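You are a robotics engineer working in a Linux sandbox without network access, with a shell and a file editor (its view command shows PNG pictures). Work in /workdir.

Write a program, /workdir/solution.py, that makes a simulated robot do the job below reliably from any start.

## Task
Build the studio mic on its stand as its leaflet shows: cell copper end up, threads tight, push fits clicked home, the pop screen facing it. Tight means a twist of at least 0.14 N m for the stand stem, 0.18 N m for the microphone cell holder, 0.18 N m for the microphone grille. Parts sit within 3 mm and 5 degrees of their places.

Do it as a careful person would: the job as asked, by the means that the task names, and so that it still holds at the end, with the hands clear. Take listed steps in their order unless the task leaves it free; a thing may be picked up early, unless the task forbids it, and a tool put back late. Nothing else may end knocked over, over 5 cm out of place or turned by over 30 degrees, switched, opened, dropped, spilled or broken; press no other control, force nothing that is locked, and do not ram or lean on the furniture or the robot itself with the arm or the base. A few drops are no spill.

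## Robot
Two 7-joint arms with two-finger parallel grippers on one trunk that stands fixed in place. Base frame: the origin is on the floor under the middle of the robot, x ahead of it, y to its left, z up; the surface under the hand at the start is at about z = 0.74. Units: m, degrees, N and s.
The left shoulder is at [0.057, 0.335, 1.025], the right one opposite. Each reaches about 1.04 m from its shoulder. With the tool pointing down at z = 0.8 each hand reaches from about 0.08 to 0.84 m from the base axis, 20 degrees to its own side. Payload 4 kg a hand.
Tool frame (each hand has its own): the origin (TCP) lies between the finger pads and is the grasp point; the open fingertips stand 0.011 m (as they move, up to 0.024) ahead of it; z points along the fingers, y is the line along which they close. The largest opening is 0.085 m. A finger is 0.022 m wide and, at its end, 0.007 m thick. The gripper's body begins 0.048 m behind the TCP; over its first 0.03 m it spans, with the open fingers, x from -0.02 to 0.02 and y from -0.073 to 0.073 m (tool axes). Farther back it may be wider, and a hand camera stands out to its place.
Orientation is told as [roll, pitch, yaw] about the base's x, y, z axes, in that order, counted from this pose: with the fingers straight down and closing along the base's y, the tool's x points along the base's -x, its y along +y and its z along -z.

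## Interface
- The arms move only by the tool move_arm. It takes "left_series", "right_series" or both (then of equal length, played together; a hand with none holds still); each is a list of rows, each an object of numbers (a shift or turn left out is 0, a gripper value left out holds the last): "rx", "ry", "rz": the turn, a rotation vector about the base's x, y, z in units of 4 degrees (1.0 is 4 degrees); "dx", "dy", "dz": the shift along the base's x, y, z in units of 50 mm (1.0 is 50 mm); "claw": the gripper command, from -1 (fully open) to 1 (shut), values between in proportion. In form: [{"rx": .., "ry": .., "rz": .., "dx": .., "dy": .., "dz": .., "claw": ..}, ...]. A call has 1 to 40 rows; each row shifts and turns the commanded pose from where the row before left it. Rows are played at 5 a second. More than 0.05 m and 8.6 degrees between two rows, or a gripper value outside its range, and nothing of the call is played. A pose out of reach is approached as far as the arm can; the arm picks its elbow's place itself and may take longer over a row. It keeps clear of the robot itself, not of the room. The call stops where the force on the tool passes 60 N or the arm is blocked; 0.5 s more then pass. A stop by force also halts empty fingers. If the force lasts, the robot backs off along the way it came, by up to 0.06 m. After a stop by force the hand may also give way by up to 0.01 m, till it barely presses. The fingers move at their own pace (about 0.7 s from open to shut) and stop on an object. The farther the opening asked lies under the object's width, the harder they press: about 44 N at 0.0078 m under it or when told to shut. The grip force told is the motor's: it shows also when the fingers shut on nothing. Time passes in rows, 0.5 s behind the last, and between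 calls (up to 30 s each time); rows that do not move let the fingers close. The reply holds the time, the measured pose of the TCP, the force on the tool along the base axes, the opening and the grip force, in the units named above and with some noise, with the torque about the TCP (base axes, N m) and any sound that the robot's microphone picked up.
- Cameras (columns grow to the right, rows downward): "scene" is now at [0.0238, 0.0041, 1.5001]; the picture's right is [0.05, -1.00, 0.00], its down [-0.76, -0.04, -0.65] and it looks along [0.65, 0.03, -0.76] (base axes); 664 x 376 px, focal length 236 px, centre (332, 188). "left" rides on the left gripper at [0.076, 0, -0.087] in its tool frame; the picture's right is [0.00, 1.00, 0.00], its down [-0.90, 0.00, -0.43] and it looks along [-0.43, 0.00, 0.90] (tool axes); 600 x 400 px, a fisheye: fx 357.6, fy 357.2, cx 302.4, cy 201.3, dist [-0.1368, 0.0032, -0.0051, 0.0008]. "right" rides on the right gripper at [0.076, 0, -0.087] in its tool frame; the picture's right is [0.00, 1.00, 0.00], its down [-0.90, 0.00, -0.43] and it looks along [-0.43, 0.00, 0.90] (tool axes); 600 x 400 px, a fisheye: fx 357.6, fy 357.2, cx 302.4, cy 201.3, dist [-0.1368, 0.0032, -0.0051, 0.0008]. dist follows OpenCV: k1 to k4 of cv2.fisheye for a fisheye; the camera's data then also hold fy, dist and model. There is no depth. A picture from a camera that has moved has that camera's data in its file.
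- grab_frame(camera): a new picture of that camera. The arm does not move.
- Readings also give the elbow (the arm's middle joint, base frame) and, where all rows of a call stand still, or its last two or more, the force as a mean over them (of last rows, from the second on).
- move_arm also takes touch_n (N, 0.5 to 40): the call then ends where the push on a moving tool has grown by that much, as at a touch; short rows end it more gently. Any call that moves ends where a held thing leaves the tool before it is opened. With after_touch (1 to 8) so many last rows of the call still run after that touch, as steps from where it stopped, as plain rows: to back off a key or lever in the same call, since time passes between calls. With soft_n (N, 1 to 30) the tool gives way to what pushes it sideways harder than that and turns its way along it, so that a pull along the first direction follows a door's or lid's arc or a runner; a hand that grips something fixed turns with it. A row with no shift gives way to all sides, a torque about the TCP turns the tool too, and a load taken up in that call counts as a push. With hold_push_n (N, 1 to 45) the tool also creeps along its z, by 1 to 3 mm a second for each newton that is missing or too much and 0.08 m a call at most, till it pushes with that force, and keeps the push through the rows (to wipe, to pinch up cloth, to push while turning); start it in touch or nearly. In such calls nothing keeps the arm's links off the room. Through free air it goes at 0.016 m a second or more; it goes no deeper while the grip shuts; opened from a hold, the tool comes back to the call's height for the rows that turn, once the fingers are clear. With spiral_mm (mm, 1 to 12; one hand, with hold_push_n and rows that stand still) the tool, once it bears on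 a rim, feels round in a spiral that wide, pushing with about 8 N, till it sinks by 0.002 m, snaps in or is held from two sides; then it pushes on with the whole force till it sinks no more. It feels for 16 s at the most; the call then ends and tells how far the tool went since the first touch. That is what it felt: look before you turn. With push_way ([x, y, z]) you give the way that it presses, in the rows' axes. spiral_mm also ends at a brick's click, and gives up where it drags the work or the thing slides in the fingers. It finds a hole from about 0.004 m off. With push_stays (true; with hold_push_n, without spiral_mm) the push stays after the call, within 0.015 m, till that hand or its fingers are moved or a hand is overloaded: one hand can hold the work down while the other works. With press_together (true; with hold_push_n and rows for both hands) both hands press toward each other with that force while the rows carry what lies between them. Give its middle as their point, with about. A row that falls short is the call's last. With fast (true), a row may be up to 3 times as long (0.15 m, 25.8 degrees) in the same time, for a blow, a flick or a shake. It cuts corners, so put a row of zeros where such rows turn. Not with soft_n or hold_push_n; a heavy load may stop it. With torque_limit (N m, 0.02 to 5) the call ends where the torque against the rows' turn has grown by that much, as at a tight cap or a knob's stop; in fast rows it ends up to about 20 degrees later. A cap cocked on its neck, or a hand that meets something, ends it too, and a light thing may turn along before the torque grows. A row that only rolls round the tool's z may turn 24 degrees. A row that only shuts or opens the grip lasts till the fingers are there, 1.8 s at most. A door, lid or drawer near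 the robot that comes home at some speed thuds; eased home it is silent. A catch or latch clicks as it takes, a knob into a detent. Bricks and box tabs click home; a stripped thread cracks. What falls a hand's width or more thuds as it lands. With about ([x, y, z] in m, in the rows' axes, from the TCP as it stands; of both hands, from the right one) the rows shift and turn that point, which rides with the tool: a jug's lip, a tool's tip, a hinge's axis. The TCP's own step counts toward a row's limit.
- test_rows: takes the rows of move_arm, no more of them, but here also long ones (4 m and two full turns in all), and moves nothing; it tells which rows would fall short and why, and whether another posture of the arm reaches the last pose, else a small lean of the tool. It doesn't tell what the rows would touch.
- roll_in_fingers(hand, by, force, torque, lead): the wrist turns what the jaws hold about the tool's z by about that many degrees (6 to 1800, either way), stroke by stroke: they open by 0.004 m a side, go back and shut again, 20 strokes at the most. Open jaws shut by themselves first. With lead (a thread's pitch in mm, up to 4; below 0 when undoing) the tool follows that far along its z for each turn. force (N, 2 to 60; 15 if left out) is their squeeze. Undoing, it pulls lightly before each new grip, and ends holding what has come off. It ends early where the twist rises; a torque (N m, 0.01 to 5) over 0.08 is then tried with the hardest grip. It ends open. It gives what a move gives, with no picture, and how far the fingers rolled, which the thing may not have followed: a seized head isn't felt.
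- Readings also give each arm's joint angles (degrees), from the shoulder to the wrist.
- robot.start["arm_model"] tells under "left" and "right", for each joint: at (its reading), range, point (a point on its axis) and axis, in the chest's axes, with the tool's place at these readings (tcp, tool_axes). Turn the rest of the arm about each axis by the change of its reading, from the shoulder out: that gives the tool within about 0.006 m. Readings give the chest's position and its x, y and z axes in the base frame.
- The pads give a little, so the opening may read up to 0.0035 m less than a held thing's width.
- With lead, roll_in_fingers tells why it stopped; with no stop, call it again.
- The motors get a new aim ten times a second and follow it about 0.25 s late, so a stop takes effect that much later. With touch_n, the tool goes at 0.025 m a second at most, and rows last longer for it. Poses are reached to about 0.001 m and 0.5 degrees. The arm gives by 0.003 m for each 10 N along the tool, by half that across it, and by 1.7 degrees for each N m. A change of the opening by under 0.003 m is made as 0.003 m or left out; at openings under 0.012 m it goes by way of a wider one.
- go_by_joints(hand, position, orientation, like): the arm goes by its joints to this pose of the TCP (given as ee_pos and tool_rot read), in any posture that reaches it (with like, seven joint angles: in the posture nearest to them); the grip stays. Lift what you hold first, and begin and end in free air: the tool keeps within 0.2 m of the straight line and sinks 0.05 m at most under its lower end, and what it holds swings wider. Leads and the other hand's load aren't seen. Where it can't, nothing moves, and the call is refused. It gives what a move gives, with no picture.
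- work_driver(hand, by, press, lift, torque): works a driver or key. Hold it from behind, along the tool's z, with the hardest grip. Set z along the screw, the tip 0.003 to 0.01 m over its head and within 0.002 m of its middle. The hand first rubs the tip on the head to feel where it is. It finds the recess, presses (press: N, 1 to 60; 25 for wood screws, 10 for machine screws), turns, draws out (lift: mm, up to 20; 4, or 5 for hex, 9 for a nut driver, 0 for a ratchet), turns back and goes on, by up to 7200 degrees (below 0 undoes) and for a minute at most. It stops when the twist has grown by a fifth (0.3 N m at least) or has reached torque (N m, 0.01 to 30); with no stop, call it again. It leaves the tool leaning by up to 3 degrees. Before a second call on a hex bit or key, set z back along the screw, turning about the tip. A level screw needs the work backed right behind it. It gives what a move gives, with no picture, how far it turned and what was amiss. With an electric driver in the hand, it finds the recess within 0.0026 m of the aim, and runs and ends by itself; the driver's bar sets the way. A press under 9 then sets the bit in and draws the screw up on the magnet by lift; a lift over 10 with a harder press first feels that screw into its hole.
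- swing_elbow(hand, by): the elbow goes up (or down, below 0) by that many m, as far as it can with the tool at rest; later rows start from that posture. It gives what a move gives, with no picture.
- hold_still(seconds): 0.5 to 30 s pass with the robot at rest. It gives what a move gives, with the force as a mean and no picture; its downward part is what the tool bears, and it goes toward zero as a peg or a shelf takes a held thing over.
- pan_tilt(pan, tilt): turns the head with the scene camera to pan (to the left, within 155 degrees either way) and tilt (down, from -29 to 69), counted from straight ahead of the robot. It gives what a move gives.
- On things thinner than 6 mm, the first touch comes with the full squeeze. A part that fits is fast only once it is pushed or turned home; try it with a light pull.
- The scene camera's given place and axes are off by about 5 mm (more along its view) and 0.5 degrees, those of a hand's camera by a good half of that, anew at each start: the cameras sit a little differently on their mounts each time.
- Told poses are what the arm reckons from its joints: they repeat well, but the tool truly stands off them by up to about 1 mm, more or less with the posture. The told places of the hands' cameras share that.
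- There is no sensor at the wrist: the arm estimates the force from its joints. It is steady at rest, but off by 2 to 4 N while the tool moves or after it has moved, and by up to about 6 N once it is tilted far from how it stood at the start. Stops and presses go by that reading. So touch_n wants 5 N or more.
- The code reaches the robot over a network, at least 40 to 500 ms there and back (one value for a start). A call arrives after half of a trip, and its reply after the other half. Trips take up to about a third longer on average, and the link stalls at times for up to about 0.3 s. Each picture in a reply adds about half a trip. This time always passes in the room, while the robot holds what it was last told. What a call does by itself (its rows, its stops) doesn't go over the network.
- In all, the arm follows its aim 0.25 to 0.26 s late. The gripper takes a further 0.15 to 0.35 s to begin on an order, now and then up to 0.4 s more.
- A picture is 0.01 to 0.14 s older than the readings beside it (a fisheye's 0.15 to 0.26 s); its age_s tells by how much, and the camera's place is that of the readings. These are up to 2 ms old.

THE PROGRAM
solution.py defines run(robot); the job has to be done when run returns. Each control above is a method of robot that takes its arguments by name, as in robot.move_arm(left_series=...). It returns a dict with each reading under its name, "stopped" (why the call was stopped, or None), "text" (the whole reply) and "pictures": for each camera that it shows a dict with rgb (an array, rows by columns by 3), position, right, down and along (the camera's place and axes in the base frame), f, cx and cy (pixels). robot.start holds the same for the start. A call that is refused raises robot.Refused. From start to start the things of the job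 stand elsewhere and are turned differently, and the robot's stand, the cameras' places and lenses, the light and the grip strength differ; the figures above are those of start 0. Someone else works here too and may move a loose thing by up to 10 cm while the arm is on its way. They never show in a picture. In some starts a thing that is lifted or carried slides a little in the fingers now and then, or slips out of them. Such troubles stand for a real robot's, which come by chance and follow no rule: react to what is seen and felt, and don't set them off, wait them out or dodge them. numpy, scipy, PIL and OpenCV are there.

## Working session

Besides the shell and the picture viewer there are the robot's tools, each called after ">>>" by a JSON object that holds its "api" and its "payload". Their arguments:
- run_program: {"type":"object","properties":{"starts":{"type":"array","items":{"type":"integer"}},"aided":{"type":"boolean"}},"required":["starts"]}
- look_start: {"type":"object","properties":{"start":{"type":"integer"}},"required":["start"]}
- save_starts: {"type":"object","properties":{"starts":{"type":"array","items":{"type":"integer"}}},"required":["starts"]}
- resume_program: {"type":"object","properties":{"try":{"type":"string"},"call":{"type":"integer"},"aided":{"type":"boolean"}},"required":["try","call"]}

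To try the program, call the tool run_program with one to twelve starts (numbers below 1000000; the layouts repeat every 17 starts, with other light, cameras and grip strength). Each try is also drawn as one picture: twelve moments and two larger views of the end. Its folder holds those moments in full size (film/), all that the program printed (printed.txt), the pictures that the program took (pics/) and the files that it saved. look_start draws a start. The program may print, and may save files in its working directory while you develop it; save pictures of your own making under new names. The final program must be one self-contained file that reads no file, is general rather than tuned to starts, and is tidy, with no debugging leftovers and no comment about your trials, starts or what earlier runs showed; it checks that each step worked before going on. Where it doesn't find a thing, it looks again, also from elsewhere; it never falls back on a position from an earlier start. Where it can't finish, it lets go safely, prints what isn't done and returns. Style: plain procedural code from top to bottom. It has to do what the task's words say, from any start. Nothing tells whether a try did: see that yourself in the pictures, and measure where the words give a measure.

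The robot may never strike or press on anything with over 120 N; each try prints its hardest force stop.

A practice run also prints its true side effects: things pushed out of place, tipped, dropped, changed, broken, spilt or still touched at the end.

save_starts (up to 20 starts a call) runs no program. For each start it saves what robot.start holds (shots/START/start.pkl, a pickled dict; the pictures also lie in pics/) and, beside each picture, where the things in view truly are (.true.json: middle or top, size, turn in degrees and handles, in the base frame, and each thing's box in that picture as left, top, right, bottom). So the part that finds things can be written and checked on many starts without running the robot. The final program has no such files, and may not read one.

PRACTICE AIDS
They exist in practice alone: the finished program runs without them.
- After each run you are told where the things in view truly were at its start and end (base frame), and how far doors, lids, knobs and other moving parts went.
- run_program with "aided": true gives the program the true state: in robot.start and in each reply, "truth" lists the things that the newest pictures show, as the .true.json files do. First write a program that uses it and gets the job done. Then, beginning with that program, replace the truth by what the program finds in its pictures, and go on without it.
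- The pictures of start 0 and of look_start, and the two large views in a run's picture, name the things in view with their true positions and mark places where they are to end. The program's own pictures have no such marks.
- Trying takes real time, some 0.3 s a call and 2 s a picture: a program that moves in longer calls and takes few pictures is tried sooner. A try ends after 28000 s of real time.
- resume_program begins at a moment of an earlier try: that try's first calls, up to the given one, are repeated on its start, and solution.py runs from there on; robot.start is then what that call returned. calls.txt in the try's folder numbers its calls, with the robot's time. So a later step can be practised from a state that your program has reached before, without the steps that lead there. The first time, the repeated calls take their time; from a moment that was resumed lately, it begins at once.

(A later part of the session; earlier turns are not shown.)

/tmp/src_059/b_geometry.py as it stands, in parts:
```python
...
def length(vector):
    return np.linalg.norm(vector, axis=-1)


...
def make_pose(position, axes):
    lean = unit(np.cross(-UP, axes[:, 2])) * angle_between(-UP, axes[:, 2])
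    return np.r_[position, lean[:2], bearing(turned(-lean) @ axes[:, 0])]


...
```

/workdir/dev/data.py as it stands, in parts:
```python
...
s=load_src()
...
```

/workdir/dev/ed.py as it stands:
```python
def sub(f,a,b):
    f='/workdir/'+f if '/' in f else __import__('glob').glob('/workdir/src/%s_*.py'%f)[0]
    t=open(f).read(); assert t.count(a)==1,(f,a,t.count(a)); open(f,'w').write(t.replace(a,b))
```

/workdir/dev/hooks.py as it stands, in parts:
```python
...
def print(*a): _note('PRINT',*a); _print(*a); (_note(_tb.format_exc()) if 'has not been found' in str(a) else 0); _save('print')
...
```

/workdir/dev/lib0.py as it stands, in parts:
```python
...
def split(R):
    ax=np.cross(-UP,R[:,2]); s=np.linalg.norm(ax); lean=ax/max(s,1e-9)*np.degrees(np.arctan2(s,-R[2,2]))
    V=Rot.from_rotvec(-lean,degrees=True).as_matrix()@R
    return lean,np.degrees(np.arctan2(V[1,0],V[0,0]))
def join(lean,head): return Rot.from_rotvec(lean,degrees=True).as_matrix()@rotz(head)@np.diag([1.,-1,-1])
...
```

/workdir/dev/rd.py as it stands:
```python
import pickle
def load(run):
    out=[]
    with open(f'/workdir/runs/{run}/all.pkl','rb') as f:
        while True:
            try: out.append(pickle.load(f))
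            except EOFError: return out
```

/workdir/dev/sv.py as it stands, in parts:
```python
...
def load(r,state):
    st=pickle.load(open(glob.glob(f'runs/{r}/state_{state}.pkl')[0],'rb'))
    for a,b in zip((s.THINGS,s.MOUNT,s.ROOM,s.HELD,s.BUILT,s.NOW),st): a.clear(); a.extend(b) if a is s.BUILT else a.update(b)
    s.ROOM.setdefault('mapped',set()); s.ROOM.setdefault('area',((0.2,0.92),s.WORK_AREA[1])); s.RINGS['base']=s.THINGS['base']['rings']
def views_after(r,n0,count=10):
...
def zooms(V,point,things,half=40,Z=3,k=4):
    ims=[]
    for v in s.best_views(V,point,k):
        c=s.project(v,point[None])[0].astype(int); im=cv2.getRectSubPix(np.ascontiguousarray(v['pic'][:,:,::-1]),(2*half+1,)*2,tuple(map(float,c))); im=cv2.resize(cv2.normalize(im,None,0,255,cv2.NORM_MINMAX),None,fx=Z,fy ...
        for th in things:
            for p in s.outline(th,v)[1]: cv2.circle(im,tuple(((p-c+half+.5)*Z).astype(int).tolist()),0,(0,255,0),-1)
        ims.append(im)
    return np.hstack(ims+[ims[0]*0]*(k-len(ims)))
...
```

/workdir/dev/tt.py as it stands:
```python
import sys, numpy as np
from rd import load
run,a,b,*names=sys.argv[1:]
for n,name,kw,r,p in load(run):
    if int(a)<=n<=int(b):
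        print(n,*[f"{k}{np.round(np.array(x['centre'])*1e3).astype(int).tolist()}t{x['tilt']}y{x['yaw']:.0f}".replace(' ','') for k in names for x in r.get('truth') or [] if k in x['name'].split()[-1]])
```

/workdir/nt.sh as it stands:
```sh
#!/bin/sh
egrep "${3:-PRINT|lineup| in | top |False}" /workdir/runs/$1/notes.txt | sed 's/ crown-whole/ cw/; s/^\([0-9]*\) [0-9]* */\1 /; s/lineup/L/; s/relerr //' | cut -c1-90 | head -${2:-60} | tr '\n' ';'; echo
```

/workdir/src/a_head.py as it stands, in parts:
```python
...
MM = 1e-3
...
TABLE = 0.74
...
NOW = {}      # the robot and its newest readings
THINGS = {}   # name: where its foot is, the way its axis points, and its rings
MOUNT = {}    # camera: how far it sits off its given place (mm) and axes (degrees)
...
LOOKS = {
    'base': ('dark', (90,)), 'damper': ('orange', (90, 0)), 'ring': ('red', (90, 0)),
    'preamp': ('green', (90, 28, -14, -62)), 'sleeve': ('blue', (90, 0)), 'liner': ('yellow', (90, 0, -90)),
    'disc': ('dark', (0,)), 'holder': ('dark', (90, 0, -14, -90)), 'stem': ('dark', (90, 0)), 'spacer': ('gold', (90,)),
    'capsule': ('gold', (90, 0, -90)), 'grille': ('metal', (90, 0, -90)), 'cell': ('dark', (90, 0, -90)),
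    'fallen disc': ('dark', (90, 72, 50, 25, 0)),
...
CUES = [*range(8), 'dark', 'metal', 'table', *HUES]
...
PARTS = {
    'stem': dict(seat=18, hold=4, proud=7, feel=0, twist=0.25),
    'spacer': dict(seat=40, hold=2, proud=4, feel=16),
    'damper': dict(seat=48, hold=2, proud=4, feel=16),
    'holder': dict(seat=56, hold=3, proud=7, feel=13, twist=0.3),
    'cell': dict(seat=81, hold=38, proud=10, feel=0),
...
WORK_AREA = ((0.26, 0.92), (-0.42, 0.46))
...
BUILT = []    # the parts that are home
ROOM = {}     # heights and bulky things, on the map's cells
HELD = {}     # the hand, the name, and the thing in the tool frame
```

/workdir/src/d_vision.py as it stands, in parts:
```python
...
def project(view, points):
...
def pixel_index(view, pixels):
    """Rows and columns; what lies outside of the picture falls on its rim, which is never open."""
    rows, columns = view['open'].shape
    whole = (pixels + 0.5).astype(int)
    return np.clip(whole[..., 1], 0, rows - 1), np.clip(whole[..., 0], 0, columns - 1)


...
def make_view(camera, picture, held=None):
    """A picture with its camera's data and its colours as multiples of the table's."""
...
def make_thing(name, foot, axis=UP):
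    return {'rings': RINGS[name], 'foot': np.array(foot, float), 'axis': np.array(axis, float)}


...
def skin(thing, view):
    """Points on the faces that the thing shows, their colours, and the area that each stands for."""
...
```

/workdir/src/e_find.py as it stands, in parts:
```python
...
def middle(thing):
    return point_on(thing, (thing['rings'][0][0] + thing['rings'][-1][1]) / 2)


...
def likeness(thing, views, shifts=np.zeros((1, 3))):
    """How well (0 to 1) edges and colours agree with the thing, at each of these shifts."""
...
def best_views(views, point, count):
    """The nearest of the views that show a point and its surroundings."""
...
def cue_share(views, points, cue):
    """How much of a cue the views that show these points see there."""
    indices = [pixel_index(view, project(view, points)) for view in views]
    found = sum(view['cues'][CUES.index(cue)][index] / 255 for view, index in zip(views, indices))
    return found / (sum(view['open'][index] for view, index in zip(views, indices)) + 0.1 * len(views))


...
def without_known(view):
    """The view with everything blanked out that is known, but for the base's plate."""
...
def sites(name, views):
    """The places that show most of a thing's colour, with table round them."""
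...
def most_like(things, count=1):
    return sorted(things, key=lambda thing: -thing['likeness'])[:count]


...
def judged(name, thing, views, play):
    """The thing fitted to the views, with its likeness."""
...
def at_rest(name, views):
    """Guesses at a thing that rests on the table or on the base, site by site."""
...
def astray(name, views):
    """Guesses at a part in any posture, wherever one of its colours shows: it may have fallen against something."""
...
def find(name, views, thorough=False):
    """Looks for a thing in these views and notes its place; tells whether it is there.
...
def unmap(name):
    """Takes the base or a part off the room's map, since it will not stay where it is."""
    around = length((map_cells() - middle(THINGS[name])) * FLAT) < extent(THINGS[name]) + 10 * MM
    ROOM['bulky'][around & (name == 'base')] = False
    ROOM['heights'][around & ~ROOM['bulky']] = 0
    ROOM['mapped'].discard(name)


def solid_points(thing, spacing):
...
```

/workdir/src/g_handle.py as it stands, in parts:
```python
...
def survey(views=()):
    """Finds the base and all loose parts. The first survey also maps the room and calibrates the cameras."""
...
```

```bash
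cd /workdir; cat > dev/pv.py <<'E'
"""views from a final build's pics folder"""
import sys,time,json; sys.path.insert(0,'dev')
from data import *
M=np.array([[0,1,0],[-0.9048,0,-0.4258],[-0.4258,0,0.9048]]).T
def pview(f,opening=0.085):
    p=json.load(open(f[:-4]+'.json')); c=f[:-4].split('_')[-1]; p['rgb']=cv2.imread(f)[:,:,::-1]
    A=s.Rotation.from_matrix(np.array([p[k] for k in('right','down','along')]).T@M.T).as_matrix()
    pose=s.make_pose(np.array(p['position'])-A@[0.076,0,-0.087],A)
    s.pose_now=lambda h:pose; s.opening_now=lambda h:opening
    return dict(s.make_view(c,p),pic=p['rgb'],raw=p['rgb'],pose=pose,n=int(os.path.basename(f).split('_')[0]))
def files(r): return sorted([f for f in glob.glob(f'runs/{r}/pics/*.png') if 'scene' not in f],key=lambda f:int(os.path.basename(f).split('_')[0]))
def fresh():
    import importlib
    s.THINGS.clear(); s.HELD.clear(); s.BUILT.clear(); s.NOW.update(pin=None,whim=0); s.MOUNT.clear(); s.MOUNT.update({h:np.zeros(6) for h in s.SIDE})
    s.ROOM.update(heights=np.zeros(s.MAP_SHAPE,np.float32),bulky=np.zeros(s.MAP_SHAPE,bool),kept=np.zeros(s.MAP_SHAPE,bool),wall=.7,area=s.WORK_AREA)
def first(r):
    fresh(); V=[pview(f) for f in files(r)[:12]]; V=V[:2]+[v for v in V[2:] if abs(v['pose'][2]-1.03)<.006]
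    s.tour=lambda:V; s.survey(); return V
if __name__=='__main__':
    from sv import zooms
    rows=[]
    for r,xy in (('072_start137',(.445,.071)),('072_start139',(.427,.087)),('072_start141',(.492,.05)),('072_start138',(.432,.187))):
        V=first(r); print(r,len(V),set(s.LOOKS)-set(s.THINGS))
        th=s.make_thing('cell',[*xy,.74]); near=s.best_views(V,th['foot']+[0,0,.02],5); s.THINGS.pop('cell',None)
        j=s.judged('cell',dict(th),near,s.STANDING); print(j['likeness'],j['foot']*1e3,[round(s.likeness(j,[v])[0],2) for v in near])
        print([np.round(x[:2]*1e3) for x in s.itertools.islice(s.sites('cell',[s.without_known(v) for v in V]),12)])
        rows.append(zooms(V,s.middle(th),[],35,3,5))
    cv2.imwrite('v/a.png',np.vstack(rows))
E
time python3 dev/pv.py
```

```text
072_start137 12 {'cell', 'fallen disc'}
0.6562100149525067 [444.56  69.4  740.  ] [np.float64(0.52), np.float64(0.66), np.float64(0.8), np.float64(0.61), np.float64(0.66)]
[array([200., 220.]), array([200., 340.]), array([200., 245.]), array([200., 135.]), array([200.,   5.]), array([200.,  30.]), array([200., 110.]), array([200., 310.]), array([200., 170.]), array([200., 370.]), array([200.,  80.]), array([200., -55.])]
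072_start139 12 {'cell', 'fallen disc'}
0.6685975118081178 [425.77  86.36 740.  ] [np.float64(0.59), np.float64(0.65), np.float64(0.73), np.float64(0.69), np.float64(0.67)]
[array([ 200., -245.]), array([200., 310.]), array([ 200., -350.]), array([ 200., -300.]), array([ 200., -220.]), array([200., 435.]), array([200., 265.]), array([200., 230.]), array([ 200., -325.]), array([ 200., -385.]), array([ 200., -165.]), array([ 200., -120.])]
072_start141 12 {'cell', 'fallen disc'}
0.6155644876626807 [493.55  50.95 740.  ] [np.float64(0.48), np.float64(0.57), np.float64(0.57), np.float64(0.79), np.float64(0.62)]
[array([200., 340.]), array([200., 125.]), array([200., 155.]), array([200., 270.]), array([200., 220.]), array([200., 180.]), array([ 200., -140.]), array([ 200., -230.]), array([ 200., -265.]), array([ 200., -330.]), array([200., 245.]), array([200.,  25.])]
072_start138 12 {'fallen disc'}
0.7148611677795739 [432.7  187.37 740.  ] [np.float64(0.7), np.float64(0.72), np.float64(0.76), np.float64(0.71), np.float64(0.67)]
[array([200.,  45.]), array([200., 120.]), array([200.,  95.]), array([200., 190.]), array([200., 225.]), array([200., 165.]), array([200., 250.]), array([200., 300.]), array([ 200., -250.]), array([ 200., -210.]), array([ 200., -330.]), array([200., 275.])]
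real	3m12.200s
user	3m14.756s
sys	0m1.691s
```

View /workdir/v/a.png

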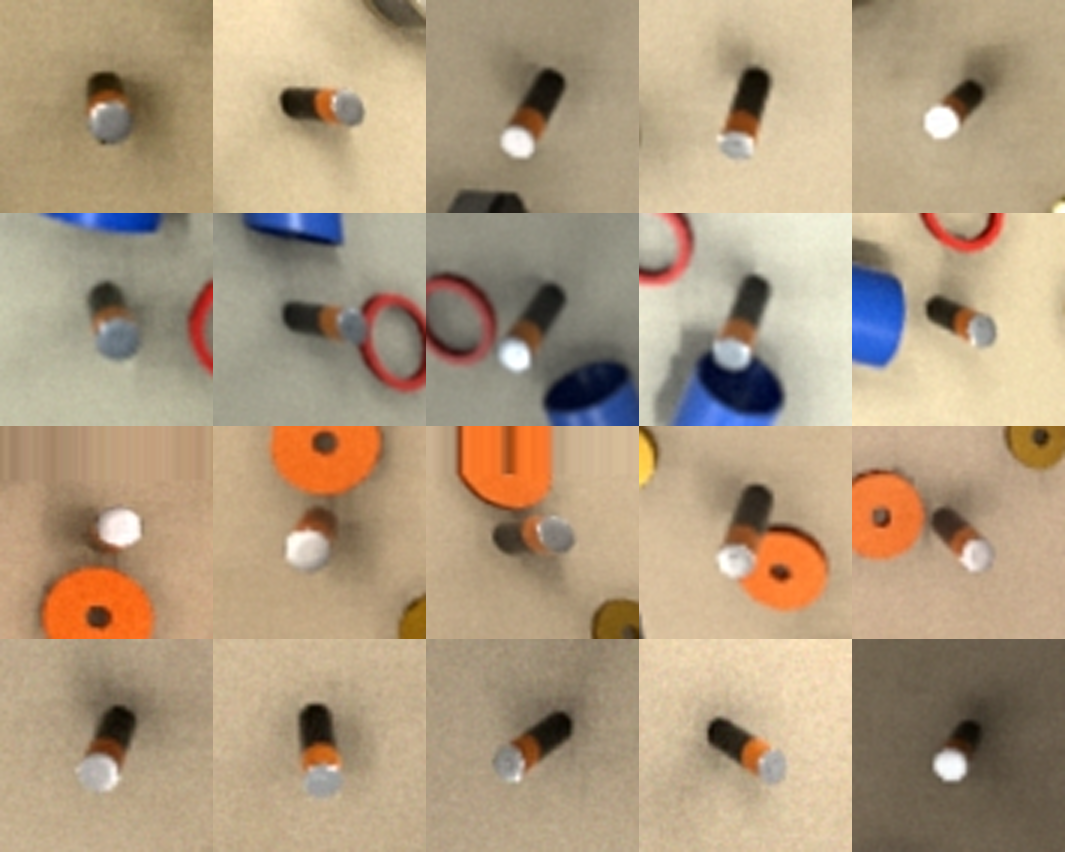

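```bash
cd /workdir; grep -n "'area'\|area=" src/*.py; PYTHONPATH=dev python3 - <<'E'
from ed import sub
sub('e','def sites(name, views):','def sites(name, views, area):')
sub('e',"for a, b in ROOM['area']], TABLE + np.array([6, 18","for a, b in area], TABLE + np.array([6, 18")
sub('e','def at_rest(name, views):','def at_rest(name, views, area):')
sub('e','for view in views]), 12):','for view in views], area), 12):')
sub('e','def astray(name, views):','def astray(name, views, area):')
sub('e',"for a, b in ROOM['area']], TABLE + np.arange(6, 72","for a, b in area], TABLE + np.arange(6, 72")
sub('e','def find(name, views, thorough=False):','def find(name, views, thorough=False, area=WORK_AREA):')
sub('e','at_rest(name, views), astray(name, views) if','at_rest(name, views, area), astray(name, views, area) if')
sub('e',"area=((edge, WORK_AREA[0][1]), WORK_AREA[1]))","rim=((edge + 0.01, WORK_AREA[0][0] + 0.03), WORK_AREA[1]))")
sub('h',", wall=0.7, area=WORK_AREA)",", wall=0.7)")
sub('g',"""        if name in PARTS and (name in THINGS or find(name, views, thorough=True)) and name in ROOM['mapped']:
            unmap(name)
""","""        for area in (WORK_AREA, ROOM['rim']):
            if name in PARTS and name not in THINGS:
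                find(name, views, True, area)
        if name in THINGS and name in ROOM['mapped']:
            unmap(name)
""")
E
sed -i "s/s.ROOM.setdefault('area',((0.2,0.92),s.WORK_AREA\[1\]))/s.ROOM.setdefault('rim',((0.21,0.29),s.WORK_AREA[1]))/" dev/sv.py
cat > dev/pv2.py <<'E'
import sys; sys.path.insert(0,'dev')
from pv import *
for r in sys.argv[1:]:
    t=time.time(); V=first(r)
    print(r,len(V),'%.0fs'%(time.time()-t),'missing',set(s.LOOKS)-set(s.THINGS)-{'fallen disc'},' '.join('%s %.2f'%(n[:4],th['likeness']) for n,th in s.THINGS.items() if 'likeness' in th), 'cell',np.round(s.middle(s.THINGS['cell'])*1e3) if 'cell' in s.THINGS else None,flush=True)
    if 'cell' in s.THINGS:
        c=s.THINGS.pop('cell'); print('   rank',[i for i,x in enumerate(s.itertools.islice(s.sites('cell',[s.without_known(v) for v in V],s.WORK_AREA),30)) if s.length((x-s.middle(c))[:2])<.025],flush=True)
E
grep -n "'area'" src/*.py; (OMP_NUM_THREADS=1 python3 dev/pv2.py 072_start137 072_start139 072_start141 060_start120 060_start123 060_start125 > /tmp/a.txt 2>&1 &  OMP_NUM_THREADS=1 python3 dev/pv2.py 072_start138 072_start144 072_start147 060_start126 060_start128 060_start129 > /tmp/b.txt 2>&1; wait); cat /tmp/a.txt /tmp/b.txt
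```

```text
src/e_find.py:90:    columns = grid(*[np.arange(a, b, 5 * MM) for a, b in ROOM['area']], TABLE + np.array([6, 18, 30, 42]) * MM)
src/e_find.py:144:    cells = grid(*[np.arange(a, b, 6 * MM) for a, b in ROOM['area']], TABLE + np.arange(6, 72, 6) * MM)
src/e_find.py:268:    ROOM.update(heights=heights, mapped=set(PARTS), area=((edge, WORK_AREA[0][1]), WORK_AREA[1]))
src/h_job.py:399:                kept=np.zeros(MAP_SHAPE, bool), wall=0.7, area=WORK_AREA)
072_start137 12 18s missing set() base 0.73 damp 0.90 ring 0.77 prea 0.71 slee 0.85 line 0.94 disc 0.73 hold 0.72 stem 0.81 spac 0.78 caps 0.71 gril 0.79 cell 0.66 cell [445.  69. 765.]
   rank [0]
072_start139 12 42s missing set() base 0.69 damp 0.88 ring 0.79 slee 0.81 line 0.92 disc 0.90 hold 0.78 stem 0.82 spac 0.85 caps 0.76 gril 0.86 cell 0.67 prea 0.63 cell [426.  86. 765.]
   rank [2]
072_start141 12 71s missing set() base 0.65 damp 0.86 ring 0.81 slee 0.86 line 0.90 disc 0.69 hold 0.65 stem 0.84 spac 0.82 caps 0.70 gril 0.83 prea 0.63 cell 0.62 cell [494.  51. 764.]
   rank [7]
060_start120 12 16s missing set() base 0.69 damp 0.91 ring 0.76 prea 0.71 slee 0.89 line 0.76 disc 0.84 hold 0.75 stem 0.81 spac 0.87 caps 0.74 gril 0.80 cell 0.70 cell [445.  72. 765.]
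   rank [0]
060_start123 12 15s missing set() base 0.72 damp 0.89 ring 0.79 prea 0.72 slee 0.85 line 0.93 disc 0.79 hold 0.80 stem 0.78 spac 0.85 caps 0.75 gril 0.76 cell 0.69 cell [442. -10. 765.]
   rank [0]
060_start125 12 17s missing set() base 0.76 damp 0.83 ring 0.82 prea 0.64 slee 0.84 line 0.87 disc 0.73 hold 0.75 stem 0.81 spac 0.72 caps 0.68 gril 0.80 cell 0.69 cell [597. 356. 765.]
   rank [0]
072_start138 12 18s missing set() base 0.77 damp 0.88 ring 0.84 prea 0.68 slee 0.84 line 0.92 disc 0.93 hold 0.76 stem 0.86 spac 0.91 caps 0.71 gril 0.81 cell 0.71 cell [433. 187. 765.]
   rank [0]
072_start144 12 16s missing set() base 0.75 damp 0.89 ring 0.84 prea 0.69 slee 0.85 line 0.85 disc 0.90 hold 0.74 stem 0.80 spac 0.85 caps 0.78 gril 0.81 cell 0.68 cell [535. 132. 764.]
   rank [3]
072_start147 12 16s missing set() base 0.74 damp 0.92 ring 0.78 prea 0.69 slee 0.86 line 0.86 disc 0.92 hold 0.77 stem 0.82 spac 0.83 caps 0.77 gril 0.86 cell 0.63 cell [757. 183. 765.]
   rank [2]
060_start126 12 17s missing set() base 0.70 damp 0.89 ring 0.80 prea 0.71 slee 0.83 line 0.92 disc 0.89 hold 0.74 stem 0.84 spac 0.83 caps 0.80 gril 0.80 cell 0.69 cell [446. 108. 765.]
   rank [0]
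060_start128 12 17s missing set() base 0.74 damp 0.88 ring 0.81 prea 0.65 slee 0.82 line 0.93 disc 0.75 hold 0.77 stem 0.79 spac 0.85 caps 0.76 gril 0.76 cell 0.66 cell [490. 273. 765.]
   rank [0]
060_start129 12 17s missing set() base 0.69 damp 0.90 ring 0.81 prea 0.67 slee 0.83 line 0.92 disc 0.86 hold 0.81 stem 0.84 spac 0.83 caps 0.78 gril 0.80 cell 0.71 cell [533. 256. 765.]
   rank [0]
```

```bash
cd /workdir; cat > dev/pv3.py <<'E'
import sys; sys.path.insert(0,'dev')
from pv import *
for r in sys.argv[1:]:
    s.LOOKS['cell']=('dark',(90,0,-90)); V=first(r); c=s.THINGS.pop('cell'); out=[]
    for col in ('dark','copper'):
        s.LOOKS['cell']=(col,(90,0,-90))
        out.append([i for i,x in enumerate(s.itertools.islice(s.sites('cell',[s.without_known(v) for v in V],s.WORK_AREA),30)) if s.length((x-s.middle(c))[:2])<.025])
    best=max([g['likeness'] for G in s.astray('cell',V,s.WORK_AREA) for g in G if s.length(s.middle(g)-s.middle(c))<.01]+[0])
    s.THINGS['cell']=c; rim={}
    for n in ('cell','stem','holder','grille'):
        s.LOOKS['cell']=('dark',(90,0,-90))
        rim[n]=round(max([g['likeness'] for G in s.itertools.chain(s.at_rest(n,V,s.ROOM['rim']),s.astray(n,V,s.ROOM['rim']) if n=='cell' else ()) for g in G]+[0]),2)
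    print(r,out,'astray %.2f'%best,s.ROOM['rim'][0],rim,flush=True)
    for v in s.best_views(V,s.middle(c),5):
        P,cols,A=s.skin(c,v); i=s.pixel_index(v,s.project(v,P)); o=''
        for k in ('dark','copper','metal'):
            m=cols==k
            if m.any():
                t=np.log(v['rgb'][i][m]); o+=' %s %.2f (%.2f %.2f %.2f)'%(k,v['cues'][s.CUES.index(k)][i][m].mean()/255,np.median(t[:,0]-t[:,1]),np.median(t[:,2]-t[:,1]),np.median(t[:,1]))
        print('   ',o)
E
(OMP_NUM_THREADS=1 python3 dev/pv3.py 072_start141 > /tmp/a.txt 2>&1 &  OMP_NUM_THREADS=1 python3 dev/pv3.py 072_start144 072_start147 > /tmp/b.txt 2>&1; wait); cat /tmp/a.txt /tmp/b.txt
```

```text
072_start141 [[7], [4]] astray 0.62 (np.float64(0.21000000000000005), 0.29000000000000004) {'cell': np.float64(0.52), 'stem': np.float64(0.62), 'holder': np.float64(0.6), 'grille': np.float64(0.62)}
     dark 0.01 (0.07 -0.04 -0.48) copper 0.00 (0.02 0.03 -0.34) metal 1.00 (-0.09 0.15 0.28)
     dark 0.00 (0.14 -0.06 -0.45) copper 0.11 (0.18 -0.06 -0.33) metal 0.93 (-0.07 0.14 0.23)
     dark 0.51 (0.02 -0.01 -0.72) copper 0.46 (0.23 -0.14 -0.36) metal 0.82 (-0.06 0.14 -0.16)
     dark 0.63 (0.04 -0.04 -0.89) copper 0.63 (0.32 -0.23 -0.49) metal 0.92 (-0.08 0.15 0.18)
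     dark 0.08 (0.12 -0.08 -0.89) copper 0.43 (0.24 -0.15 -0.43) metal 0.96 (-0.07 0.13 0.16)
072_start144 [[3], [2]] astray 0.68 (np.float64(0.2600000000000001), 0.29000000000000004) {'cell': np.float64(0.5), 'stem': 0, 'holder': 0, 'grille': 0}
     dark 0.34 (0.00 -0.01 -0.52) copper 0.10 (0.13 -0.05 -0.25) metal 0.99 (-0.06 0.14 -0.15)
     dark 0.55 (0.01 -0.00 -0.70) copper 0.15 (0.16 -0.06 -0.43) metal 1.00 (-0.07 0.13 0.16)
     dark 0.69 (0.01 -0.00 -0.92) copper 0.61 (0.27 -0.22 -0.36) metal 0.97 (-0.08 0.16 -0.08)
     dark 0.67 (0.00 -0.01 -0.93) copper 0.51 (0.23 -0.18 -0.57) metal 1.00 (-0.07 0.13 0.57)
     dark 0.58 (0.01 -0.01 -0.69) copper 0.21 (0.13 -0.03 -0.27) metal 1.00 (-0.08 0.13 0.61)
072_start147 [[2], [7]] astray 0.64 (np.float64(0.21000000000000005), 0.29000000000000004) {'cell': np.float64(0.48), 'stem': np.float64(0.57), 'holder': np.float64(0.66), 'grille': np.float64(0.65)}
     dark 0.47 (0.02 -0.01 -0.72) copper 0.00 (0.02 0.05 -0.18) metal 1.00 (-0.10 0.16 0.68)
     dark 0.64 (0.01 -0.02 -0.81) copper 0.50 (0.21 -0.15 -0.45) metal 1.00 (-0.07 0.15 -0.03)
     dark 0.36 (0.02 -0.04 -0.56) copper 0.19 (0.07 -0.03 -0.51) metal 0.97 (-0.01 0.06 -0.25)
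     dark 0.80 (0.01 -0.02 -1.12) copper 0.59 (0.30 -0.28 -0.68) metal 0.93 (-0.05 0.11 -0.23)
     dark 0.74 (0.01 -0.01 -1.12) copper 0.56 (0.24 -0.19 -0.49) metal 0.78 (0.04 0.05 -0.24)
```

```bash
cd /workdir; cat > dev/pv4.py <<'E'
import sys; sys.path.insert(0,'dev')
from pv import *
for r in sys.argv[1:]:
    V=first(r); print(r,s.ROOM['rim'][0])
    for n in list(s.PARTS)[:-1]:
        G=s.most_like([g for G in s.at_rest(n,V,s.ROOM['rim']) for g in G if g['likeness']>.5],4)
        for g in G:
            near=s.best_views(V,s.middle(g),5); P=s.solid_points(g,4)*s.FLAT+s.UP*s.TABLE
            print('  ',n,'%.2f'%g['likeness'],np.round(s.middle(g)*1e3),g['axis'],'%.2f'%s.cue_share(near,P,'table').mean(),flush=True)
E
(OMP_NUM_THREADS=1 python3 dev/pv4.py 072_start137 > /tmp/a.txt 2>&1 &  OMP_NUM_THREADS=1 python3 dev/pv4.py 072_start147 > /tmp/b.txt 2>&1; wait); cat /tmp/a.txt /tmp/b.txt; grep -l "neither" runs/063*/printed.txt | xargs head -20 | cut -c1-150
```

```text
072_start137 (np.float64(0.21000000000000005), 0.29000000000000004)
   stem 0.61 [203. 468. 753.] [0.57 0.82 0.  ] 0.34
   stem 0.55 [206. 476. 753.] [ 0.56  0.83 -0.  ] 0.37
   holder 0.57 [198. 450. 757.] [-0.12 -0.96 -0.24] 0.42
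   holder 0.52 [227. 463. 761.] [-0.95 -0.32  0.  ] 0.81
   holder 0.51 [227. 463. 761.] [-0.93 -0.37  0.  ] 0.79
   holder 0.51 [203. 462. 757.] [-0.24 -0.94 -0.24] 0.42
072_start147 (np.float64(0.21000000000000005), 0.29000000000000004)
   stem 0.57 [198. 472. 753.] [0.24 0.97 0.  ] 0.22
   stem 0.57 [204. 442. 753.] [0.48 0.88 0.  ] 0.49
   stem 0.56 [194. 473. 753.] [-0.05  1.   -0.  ] 0.18
   stem 0.54 [202. 428. 753.] [0.41 0.91 0.  ] 0.49
   holder 0.66 [196. 432. 757.] [ 0.   -0.97 -0.24] 0.37
   holder 0.65 [200. 430. 761.] [ 0.26 -0.97 -0.  ] 0.47
   holder 0.63 [199. 431. 761.] [ 0.29 -0.96 -0.  ] 0.44
   holder 0.63 [196. 429. 757.] [ 0.04 -0.97 -0.24] 0.37
   grille 0.65 [191. 473. 761.] [-0.1  1.   0. ] 0.12
   grille 0.61 [193. 471. 761.] [0.07 1.   0.  ] 0.15
==> runs/063_start123/printed.txt <==
the preamp sinks 4.6 mm into the sleeve
ring: the ring is neither to be seen nor on the stand
ring: the ring is neither to be seen nor on the stand
ring: the ring is neither to be seen nor on the stand
ring: the ring is neither to be seen nor on the stand
ring: the ring is neither to be seen nor on the stand
ring: the ring is neither to be seen nor on the stand
not fitted: ring, liner, grille, screen

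==> runs/063_start132/printed.txt <==
stem: the stem is not where it was
stem: the stem is neither to be seen nor on the stand
stem: the stem is neither to be seen nor on the stand
stem: the stem is neither to be seen nor on the stand
stem: the stem is neither to be seen nor on the stand
stem: the stem is neither to be seen nor on the stand
not fitted: stem, spacer, damper, holder, cell, sleeve, preamp, capsule, ring, liner, grille, screen
```

```bash
cd /workdir; PYTHONPATH=dev python3 - <<'E'
from ed import sub
sub('e','''    """Tells whether a part is about at the height of the table or the base, and not inside of something else."""''','''    """Tells whether a part is on the table or the base, and not inside of something else."""''')
sub('e',"< 32 * MM and overlap < 0.3","< 32 * MM and overlap < 0.3 and middle(part)[0] > ROOM['rim'][0][0]")
E
ls runs/063_start123/state_print* runs/063_start132/state_print* | head -20; awk 'length>120' src/*.py
```

```text
runs/063_start123/state_print_417.pkl
runs/063_start123/state_print_655.pkl
runs/063_start123/state_print_709.pkl
runs/063_start123/state_print_766.pkl
runs/063_start123/state_print_827.pkl
runs/063_start123/state_print_883.pkl
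runs/063_start123/state_print_939.pkl
runs/063_start123/state_print_990.pkl
runs/063_start132/state_print_103.pkl
runs/063_start132/state_print_153.pkl
runs/063_start132/state_print_210.pkl
runs/063_start132/state_print_265.pkl
runs/063_start132/state_print_325.pkl
runs/063_start132/state_print_383.pkl
runs/063_start132/state_print_434.pkl
```

```bash
cd /workdir; (OMP_NUM_THREADS=1 python3 dev/sv.py 063_start123 print_655 ring > /tmp/a.txt 2>&1 & OMP_NUM_THREADS=1 python3 dev/sv.py 063_start132 print_103 stem > /tmp/b.txt 2>&1; wait); cat /tmp/a.txt /tmp/b.txt; grep -n "roll_in" runs/072_start139/calls.txt | head -40 | tr '\n' ';'; echo; for r in 137 138 141 144 147; do grep -c roll_in runs/072_start$r/calls.txt; done; cat src/*.py > solution.py; python3 -c "import solution" && echo built
```

```text
10 7s [0.533, 0.043, 0.767] 70 -33.0
10 15s [0.234, 0.035, 0.764] 0 26.0
stem [234.  35. 764.] [-0.  0.  1.] [0.87]
159:159 372.0 s roll_in_fingers;160:160 425.9 s roll_in_fingers;161:161 438.1 s roll_in_fingers;349:349 784.7 s roll_in_fingers;350:350 787.1 s roll_in_fingers;351:351 789.5 s roll_in_fingers;352:352 792.0 s roll_in_fingers;353:353 794.4 s roll_in_fingers;468:468 1078.3 s roll_in_fingers;469:469 1144.8 s roll_in_fingers;470:470 1157.7 s roll_in_fingers;1708:1708 3601.7 s roll_in_fingers;1709:1709 3648.7 s roll_in_fingers;1710:1710 3663.8 s roll_in_fingers;
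6
9
6
9
9
built
```

```bash
cd /workdir; OMP_NUM_THREADS=1 python3 dev/sv.py 063_start123 print_709 ring; (cd dev; python3 tt.py 063_start123 400 700 ring | awk 'NR%6==1' | cut -c1-150 | head -20); ./nt.sh 063_start123 | cut -c1-160 | head
```

```text
10 7s [0.533, 0.043, 0.767] 70 -33.0
400 ring[679,294,744]t0y-179
406 ring[679,294,744]t0y-179
412 ring[679,294,744]t0y-179
418 ring[679,294,744]t0y-179
424 ring[679,294,744]t0y-179
430 ring[679,294,744]t0y-179
436 ring[679,294,744]t0y-179
442 ring[679,294,744]t0y-179
448 ring[679,294,744]t0y-179
454 ring[679,294,744]t0y-179
460 ring[679,294,744]t0y-179
466 ring[679,294,744]t0y-179
472 ring[679,294,744]t0y-179
478 ring[679,294,744]t0y-179
484 ring[679,294,744]t0y-179
490 ring[679,294,744]t0y-179
496 ring[679,294,744]t0y-179
502 ring[679,294,744]t0y-179
508 ring[679,294,744]t0y-179
514 ring[679,294,744]t0y-179
130 L stem [0.0,-0.3] cw [-0.0,-0.0];135 in stem [-0.5,0.5,23.1];145 top stem -1.5 ;177 L spacer [1.4,0.2] cw [0.0,0.0];182 in spacer [-0.4,-0.1,40.0];189 top s
```

```bash
cd /workdir; (cd dev; python3 tt.py 063_start123 560 990 ring | uniq -f1 | tail -12); cat > /tmp/q.py <<'E'
import sys; sys.path.insert(0,'dev')
from sv import *
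load('063_start123','print_709'); V,T=views_after('063_start123',709); s.tour=lambda:V; s.survey()
print(list(s.THINGS),s.THINGS['base']['foot'],s.HELD.get('name'))
for f in (s.at_rest,s.astray):
    for G in f('ring',V,s.WORK_AREA): print(f.__name__,[(round(float(g['likeness']),2),round(float(s.likeness(g,s.best_views(V,s.middle(g),5))[0]),2),np.round(s.middle(g)*1e3).tolist()) for g in G[:3]])
cv2.imwrite('v/a.png',zooms(V,np.array(T['ring']['centre']),[],70,2))
E
python3 /tmp/q.py
```

```text
631 ring[606,13,907]t1y158
633 ring[606,12,894]t8y158
634 ring[606,12,894]t8y154
635 ring[599,16,897]t42y151
638 ring[595,20,898]t57y155
639 ring[593,21,898]t61y158
640 ring[593,21,898]t63y158
641 ring[592,22,898]t66y162
642 ring[590,27,897]t81y-156
643 ring[589,22,900]t73y-165
644 ring[589,20,898]t70y-156
645 ring[533,43,767]t70y-33
['liner', 'disc', 'grille', 'base', 'screen'] [0.61 0.01 0.74] None
at_rest [(0.38, 0.38, [527.0, 41.0, 762.0]), (0.39, 0.39, [528.0, 41.0, 762.0])]
at_rest [(0.4, 0.36, [524.0, 45.0, 762.0]), (0.4, 0.36, [524.0, 45.0, 762.0])]
astray [(0.48, 0.52, [532.0, 43.0, 772.0]), (0.5, 0.55, [532.0, 43.0, 772.0]), (0.38, 0.41, [527.0, 41.0, 771.0])]
astray [(0.43, 0.46, [536.0, 41.0, 767.0]), (0.34, 0.37, [538.0, 43.0, 765.0]), (0.3, 0.28, [539.0, 26.0, 779.0])]
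astray [(0.34, 0.45, [644.0, -424.0, 787.0]), (0.33, 0.43, [638.0, -429.0, 790.0]), (0.0, 0.48, [639.0, -429.0, 798.0])]
astray [(0.32, 0.34, [537.0, 50.0, 758.0]), (0.34, 0.39, [537.0, 50.0, 758.0]), (0.29, 0.33, [538.0, 54.0, 763.0])]
```

View /workdir/v/a.png

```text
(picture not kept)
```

>>> {"api": "run_program", "payload": {"starts": [153,154,157,158,159,160]}}

```text
start 153: the program ran to its end; ended at 1776 s after 966 calls; force stops 0; side effects: none; picture: runs/073_start153/film.png
truly, at the start (base frame, m): microphone stand base middle [0.561, 0.104, 0.755], turned -88.0 degrees; brass spacer middle [0.689, 0.064, 0.744], turned 156.0 degrees; orange rubber damper middle [0.748, 0.077, 0.744], turned -108.0 degrees; copper-topped cell middle [0.664, 0.394, 0.765], turned 29.0 degrees; red trim ring middle [0.655, 0.254, 0.744], turned 38.0 degrees; yellow foam liner middle [0.584, 0.227, 0.754], turned 160.0 degrees; stand stem middle [0.519, -0.021, 0.753], turned 119.0 degrees; microphone cell holder middle [0.861, 0.36, 0.761], turned 172.0 degrees; blue microphone sleeve middle [0.696, -0.053, 0.773], turned -95.0 degrees; microphone preamplifier middle [0.674, 0.165, 0.759], turned -3.0 degrees; microphone capsule middle [0.455, -0.078, 0.751], turned -41.0 degrees; microphone grille middle [0.614, -0.149, 0.763], turned -72.0 degrees; pop screen middle [0.776, 0.31, 0.855], turned -94.0 degrees; brass thumb nut middle [0.645, -0.363, 0.895], turned -90.0 degrees
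truly, at the end (base frame, m): microphone stand base middle [0.55, 0.087, 0.755], turned -91.0 degrees; brass spacer middle [0.551, 0.087, 0.784], turned 141.0 degrees; orange rubber damper middle [0.55, 0.087, 0.792], turned -88.0 degrees; red trim ring middle [0.55, 0.087, 0.89], turned -163.0 degrees; stand stem middle [0.55, 0.087, 0.782], turned -135.0 degrees; microphone cell holder middle [0.55, 0.087, 0.826], turned 41.0 degrees; blue microphone sleeve middle [0.55, 0.087, 0.847], turned -131.0 degrees; microphone preamplifier middle [0.55, 0.087, 0.893], turned -110.0 degrees; microphone grille middle [0.55, 0.087, 0.918], turned -81.0 degrees; pop screen middle [0.504, 0.088, 0.861], turned 90.0 degrees; valve guard middle [0.645, -0.46, 0.881], turned -90.0 degrees; brass thumb nut middle [0.645, -0.363, 0.895], turned -90.0 degrees; brass thumb nut middle [0.645, -0.557, 0.895], turned -90.0 degrees; valve middle [0.645, -0.46, 0.828], turned -90.0 degrees; valve middle [0.645, -0.41, 0.828], turned -90.0 degrees; valve middle [0.645, -0.51, 0.828], turned -90.0 degrees
the preamp sinks 8.8 mm into the sleeve
the preamp sinks 4.5 mm into the sleeve
screen: the pop screen did not click
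the microphone is built

start 154: the program ran to its end; ended at 1772 s after 885 calls; force stops 0; side effects: none; picture: runs/073_start154/film.png
truly, at the start (base frame, m): microphone stand base middle [0.696, 0.018, 0.755], turned -175.0 degrees; brass spacer middle [0.508, 0.121, 0.744], turned 94.0 degrees; orange rubber damper middle [0.499, -0.036, 0.744], turned 42.0 degrees; copper-topped cell middle [0.445, 0.071, 0.765], turned 93.0 degrees; red trim ring middle [0.575, 0.335, 0.744], turned -94.0 degrees; yellow foam liner middle [0.472, 0.203, 0.754], turned -74.0 degrees; stand stem middle [0.71, -0.096, 0.753], turned 138.0 degrees; microphone cell holder middle [0.699, -0.174, 0.761], turned -176.0 degrees; blue microphone sleeve middle [0.44, -0.144, 0.761], turned 70.0 degrees; microphone preamplifier middle [0.674, 0.251, 0.759], turned 159.0 degrees; microphone capsule middle [0.584, 0.012, 0.751], turned 110.0 degrees; microphone grille middle [0.38, 0.013, 0.763], turned -143.0 degrees; pop screen middle [0.594, 0.216, 0.855], turned -86.0 degrees; peg board middle [0.596, 0.191, 0.754], turned -86.0 degrees; brass thumb nut middle [0.595, -0.463, 0.895], turned -90.0 degrees
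truly, at the end (base frame, m): microphone stand base middle [0.607, 0.016, 0.755], turned -171.0 degrees; red trim ring middle [0.607, 0.016, 0.89], turned 2.0 degrees; stand stem middle [0.607, 0.016, 0.782], turned -43.0 degrees; microphone cell holder middle [0.607, 0.016, 0.826], turned 6.0 degrees; blue microphone sleeve middle [0.607, 0.016, 0.847], turned -109.0 degrees; microphone preamplifier middle [0.607, 0.016, 0.893], turned -18.0 degrees; microphone grille middle [0.607, 0.016, 0.918], turned 138.0 degrees; pop screen middle [0.6, 0.061, 0.861], turned 10.0 degrees; brass thumb nut middle [0.595, -0.463, 0.895], turned -90.0 degrees; valve guard middle [0.595, -0.56, 0.881], turned -90.0 degrees; valve middle [0.595, -0.51, 0.828], turned -90.0 degrees; valve middle [0.595, -0.56, 0.828], turned -90.0 degrees; brass thumb nut middle [0.595, -0.657, 0.895], turned -90.0 degrees; valve middle [0.595, -0.61, 0.828], turned -90.0 degrees; valve amplifier volume knob middle [0.55, -0.648, 0.767], turned to 0.0 degrees (shut -135.0, open 135.0); peg board middle [0.594, 0.191, 0.754], turned -85.0 degrees
truly, parts that move: valve amplifier volume knob turns from -135 (shut) to 135 (open) degrees: 0 at the start, 0 to 0 on the way, 0 at the end
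the preamp sinks 5.8 mm into the sleeve
the preamp sinks 4.6 mm into the sleeve
a push fit has popped under the grille
the microphone is built

start 157: the program ran to its end; ended at 1734 s after 951 calls; force stops 0; side effects: none; picture: runs/073_start157/film.png
truly, at the start (base frame, m): microphone stand base middle [0.637, 0.02, 0.755], turned -90.0 degrees; brass spacer middle [0.508, 0.235, 0.744], turned -144.0 degrees; orange rubber damper middle [0.537, -0.155, 0.744], turned -88.0 degrees; copper-topped cell middle [0.442, -0.011, 0.765], turned -128.0 degrees; red trim ring middle [0.679, 0.294, 0.744], turned -179.0 degrees; yellow foam liner middle [0.366, -0.115, 0.754], turned -102.0 degrees; stand stem middle [0.726, -0.088, 0.753], turned -154.0 degrees; microphone cell holder middle [0.409, 0.075, 0.761], turned -103.0 degrees; blue microphone sleeve middle [0.495, 0.13, 0.761], turned -28.0 degrees; microphone preamplifier middle [0.499, 0.028, 0.759], turned 126.0 degrees; microphone capsule middle [0.489, -0.089, 0.751], turned 103.0 degrees; microphone grille middle [0.617, -0.119, 0.763], turned 21.0 degrees; pop screen middle [0.649, 0.203, 0.855], turned -98.0 degrees; peg board middle [0.646, 0.178, 0.754], turned -98.0 degrees; brass thumb nut middle [0.595, -0.463, 0.895], turned -90.0 degrees
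truly, at the end (base frame, m): microphone stand base middle [0.606, 0.021, 0.755], turned -92.0 degrees; red trim ring middle [0.606, 0.021, 0.89], turned -69.0 degrees; stand stem middle [0.606, 0.021, 0.782], turned 36.0 degrees; microphone cell holder middle [0.606, 0.021, 0.826], turned 25.0 degrees; blue microphone sleeve middle [0.606, 0.021, 0.847], turned 44.0 degrees; microphone preamplifier middle [0.606, 0.021, 0.893], turned -6.0 degrees; microphone grille middle [0.606, 0.021, 0.918], turned -6.0 degrees; pop screen middle [0.56, 0.023, 0.861], turned -92.0 degrees; brass thumb nut middle [0.595, -0.463, 0.895], turned -90.0 degrees; valve guard middle [0.595, -0.56, 0.881], turned -90.0 degrees; valve middle [0.595, -0.51, 0.828], turned -90.0 degrees; valve middle [0.595, -0.56, 0.828], turned -90.0 degrees; brass thumb nut middle [0.595, -0.657, 0.895], turned -90.0 degrees; valve middle [0.595, -0.61, 0.828], turned -90.0 degrees; valve amplifier volume knob middle [0.55, -0.648, 0.767], turned to 0.0 degrees (shut -135.0, open 135.0); valve amplifier middle [0.627, -0.56, 0.82], turned -90.0 degrees
truly, parts that move: valve amplifier volume knob turns from -135 (shut) to 135 (open) degrees: 0 at the start, 0 to 0 on the way, 0 at the end
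stem: the stem is not where it was
the preamp sinks 6.1 mm into the sleeve
the preamp sinks 4.9 mm into the sleeve
the microphone is built

start 158: the program ran to its end; ended at 2646 s after 1403 calls; force stops 0; side effects: mc preamp is still touched; mc band is still touched; picture: runs/073_start158/film.png
truly, at the start (base frame, m): microphone stand base middle [0.647, 0.007, 0.755], turned -83.0 degrees; brass spacer middle [0.449, 0.089, 0.744], turned 121.0 degrees; orange rubber damper middle [0.489, 0.018, 0.744], turned -100.0 degrees; copper-topped cell middle [0.492, 0.05, 0.765], turned -71.0 degrees; red trim ring middle [0.472, 0.163, 0.744], turned -97.0 degrees; yellow foam liner middle [0.491, -0.049, 0.754], turned -35.0 degrees; stand stem middle [0.527, -0.143, 0.753], turned -132.0 degrees; microphone cell holder middle [0.602, 0.314, 0.761], turned -170.0 degrees; blue microphone sleeve middle [0.531, -0.273, 0.761], turned 39.0 degrees; microphone preamplifier middle [0.511, 0.271, 0.759], turned -10.0 degrees; microphone capsule middle [0.706, -0.093, 0.751], turned -78.0 degrees; microphone grille middle [0.408, -0.123, 0.763], turned -1.0 degrees; pop screen middle [0.69, 0.206, 0.855], turned -95.0 degrees; peg board middle [0.688, 0.181, 0.754], turned -95.0 degrees
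truly, at the end (base frame, m): microphone stand base middle [0.606, 0.009, 0.755], turned -78.0 degrees; red trim ring middle [0.447, 0.262, 1.037], turned -20.0 degrees; yellow foam liner middle [0.491, -0.049, 0.754], turned -35.0 degrees; stand stem middle [0.606, 0.009, 0.782], turned -47.0 degrees; microphone cell holder middle [0.606, 0.009, 0.826], turned 41.0 degrees; blue microphone sleeve middle [0.606, 0.009, 0.847], turned -65.0 degrees; microphone preamplifier middle [0.446, 0.26, 1.027], turned 110.0 degrees; microphone capsule middle [0.445, 0.26, 1.049], turned 16.0 degrees; microphone grille middle [0.408, -0.123, 0.763], turned -1.0 degrees; pop screen middle [0.69, 0.206, 0.855], turned -95.0 degrees; brass thumb nut middle [0.595, -0.463, 0.895], turned -90.0 degrees; valve guard middle [0.595, -0.56, 0.881], turned -90.0 degrees; valve middle [0.595, -0.51, 0.828], turned -90.0 degrees; peg board middle [0.688, 0.181, 0.754], turned -95.0 degrees; valve middle [0.595, -0.56, 0.828], turned -90.0 degrees; brass thumb nut middle [0.595, -0.657, 0.895], turned -90.0 degrees
the preamp sinks 4.7 mm into the sleeve
ring: the fingers did not get hold of the ring
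ring: the fingers did not get hold of the ring
ring: the fingers did not get hold of the ring
ring: the fingers did not get hold of the ring
ring: it slipped out of the fingers
ring: the fingers did not get hold of the ring
ring: the fingers did not get hold of the ring
ring: the fingers did not get hold of the ring
ring: the ring is not where it was
ring: there is no room to put the ring down
the hands could not be parked: there is no room to put the ring down
not fitted: ring, liner, grille, screen

start 159: the program ran to its end; ended at 1854 s after 919 calls; force stops 0; side effects: none; picture: runs/073_start159/film.png
truly, at the start (base frame, m): microphone stand base middle [0.651, 0.081, 0.755], turned -88.0 degrees; brass spacer middle [0.578, -0.049, 0.744], turned 173.0 degrees; orange rubber damper middle [0.437, -0.028, 0.744], turned 148.0 degrees; copper-topped cell middle [0.599, 0.355, 0.765], turned 125.0 degrees; red trim ring middle [0.688, 0.385, 0.744], turned -141.0 degrees; yellow foam liner middle [0.699, -0.05, 0.754], turned -35.0 degrees; stand stem middle [0.706, -0.134, 0.753], turned 128.0 degrees; microphone cell holder middle [0.613, 0.232, 0.761], turned -87.0 degrees; blue microphone sleeve middle [0.538, 0.153, 0.761], turned -16.0 degrees; microphone preamplifier middle [0.538, 0.329, 0.759], turned 10.0 degrees; microphone capsule middle [0.434, -0.148, 0.751], turned 122.0 degrees; microphone grille middle [0.594, -0.201, 0.763], turned -6.0 degrees; pop screen middle [0.703, 0.251, 0.855], turned -84.0 degrees; peg board middle [0.706, 0.226, 0.754], turned -84.0 degrees
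truly, at the end (base frame, m): microphone stand base middle [0.587, 0.051, 0.755], turned -90.0 degrees; brass spacer middle [0.588, 0.051, 0.784], turned 177.0 degrees; orange rubber damper middle [0.588, 0.051, 0.792], turned 161.0 degrees; red trim ring middle [0.587, 0.05, 0.89], turned 25.0 degrees; stand stem middle [0.587, 0.051, 0.782], turned 107.0 degrees; microphone cell holder middle [0.587, 0.051, 0.826], turned 56.0 degrees; blue microphone sleeve middle [0.587, 0.051, 0.847], turned -28.0 degrees; microphone preamplifier middle [0.587, 0.051, 0.893], turned -135.0 degrees; microphone grille middle [0.587, 0.051, 0.918], turned 9.0 degrees; pop screen middle [0.541, 0.051, 0.861], turned -90.0 degrees; brass thumb nut middle [0.595, -0.413, 0.895], turned -90.0 degrees; valve guard middle [0.595, -0.51, 0.881], turned -90.0 degrees; brass thumb nut middle [0.595, -0.607, 0.895], turned -90.0 degrees; valve middle [0.595, -0.46, 0.828], turned -90.0 degrees; valve middle [0.595, -0.51, 0.828], turned -90.0 degrees; valve middle [0.595, -0.56, 0.828], turned -90.0 degrees
spacer: the fingers did not get hold of the spacer
the preamp sinks 6.1 mm into the sleeve
the preamp sinks 4.8 mm into the sleeve
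the microphone is built

start 160: the program ran to its end; ended at 2002 s after 913 calls; force stops 0; side effects: none; picture: runs/073_start160/film.png
truly, at the start (base frame, m): microphone stand base middle [0.665, 0.073, 0.755], turned -102.0 degrees; brass spacer middle [0.572, 0.381, 0.744], turned -59.0 degrees; orange rubber damper middle [0.532, 0.09, 0.744], turned -12.0 degrees; copper-topped cell middle [0.447, 0.107, 0.765], turned 83.0 degrees; red trim ring middle [0.625, 0.214, 0.744], turned 26.0 degrees; yellow foam liner middle [0.439, 0.175, 0.754], turned 10.0 degrees; stand stem middle [0.683, -0.096, 0.753], turned 29.0 degrees; microphone cell holder middle [0.58, 0.293, 0.761], turned 22.0 degrees; blue microphone sleeve middle [0.529, 0.183, 0.761], turned -57.0 degrees; microphone preamplifier middle [0.457, -0.017, 0.759], turned -136.0 degrees; microphone capsule middle [0.393, -0.025, 0.751], turned -143.0 degrees; microphone grille middle [0.614, -0.194, 0.763], turned 41.0 degrees; pop screen middle [0.701, 0.259, 0.855], turned -91.0 degrees; brass thumb nut middle [0.595, -0.413, 0.895], turned -90.0 degrees; peg board middle [0.701, 0.234, 0.754], turned -91.0 degrees
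truly, at the end (base frame, m): microphone stand base middle [0.611, 0.012, 0.755], turned -98.0 degrees; red trim ring middle [0.611, 0.012, 0.89], turned -40.0 degrees; microphone cell holder middle [0.611, 0.012, 0.826], turned 174.0 degrees; blue microphone sleeve middle [0.611, 0.012, 0.847], turned 26.0 degrees; microphone preamplifier middle [0.611, 0.012, 0.893], turned 111.0 degrees; microphone grille middle [0.611, 0.012, 0.918], turned 81.0 degrees; pop screen middle [0.566, 0.018, 0.861], turned -99.0 degrees; brass thumb nut middle [0.595, -0.413, 0.895], turned -90.0 degrees; valve guard middle [0.595, -0.51, 0.881], turned -90.0 degrees; brass thumb nut middle [0.595, -0.607, 0.895], turned -90.0 degrees; valve middle [0.595, -0.46, 0.828], turned -90.0 degrees; valve middle [0.595, -0.51, 0.828], turned -90.0 degrees; valve middle [0.595, -0.56, 0.828], turned -90.0 degrees; valve amplifier volume knob middle [0.55, -0.598, 0.767], turned to 0.0 degrees (shut -135.0, open 135.0); valve amplifier middle [0.627, -0.51, 0.82], turned -90.0 degrees
truly, parts that move: valve amplifier volume knob turns from -135 (shut) to 135 (open) degrees: 0 at the start, 0 to 0 on the way, 0 at the end
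stem: the fingers did not get hold of the stem
the preamp sinks 5.8 mm into the sleeve
the preamp sinks 4.2 mm into the sleeve
the microphone is built
```

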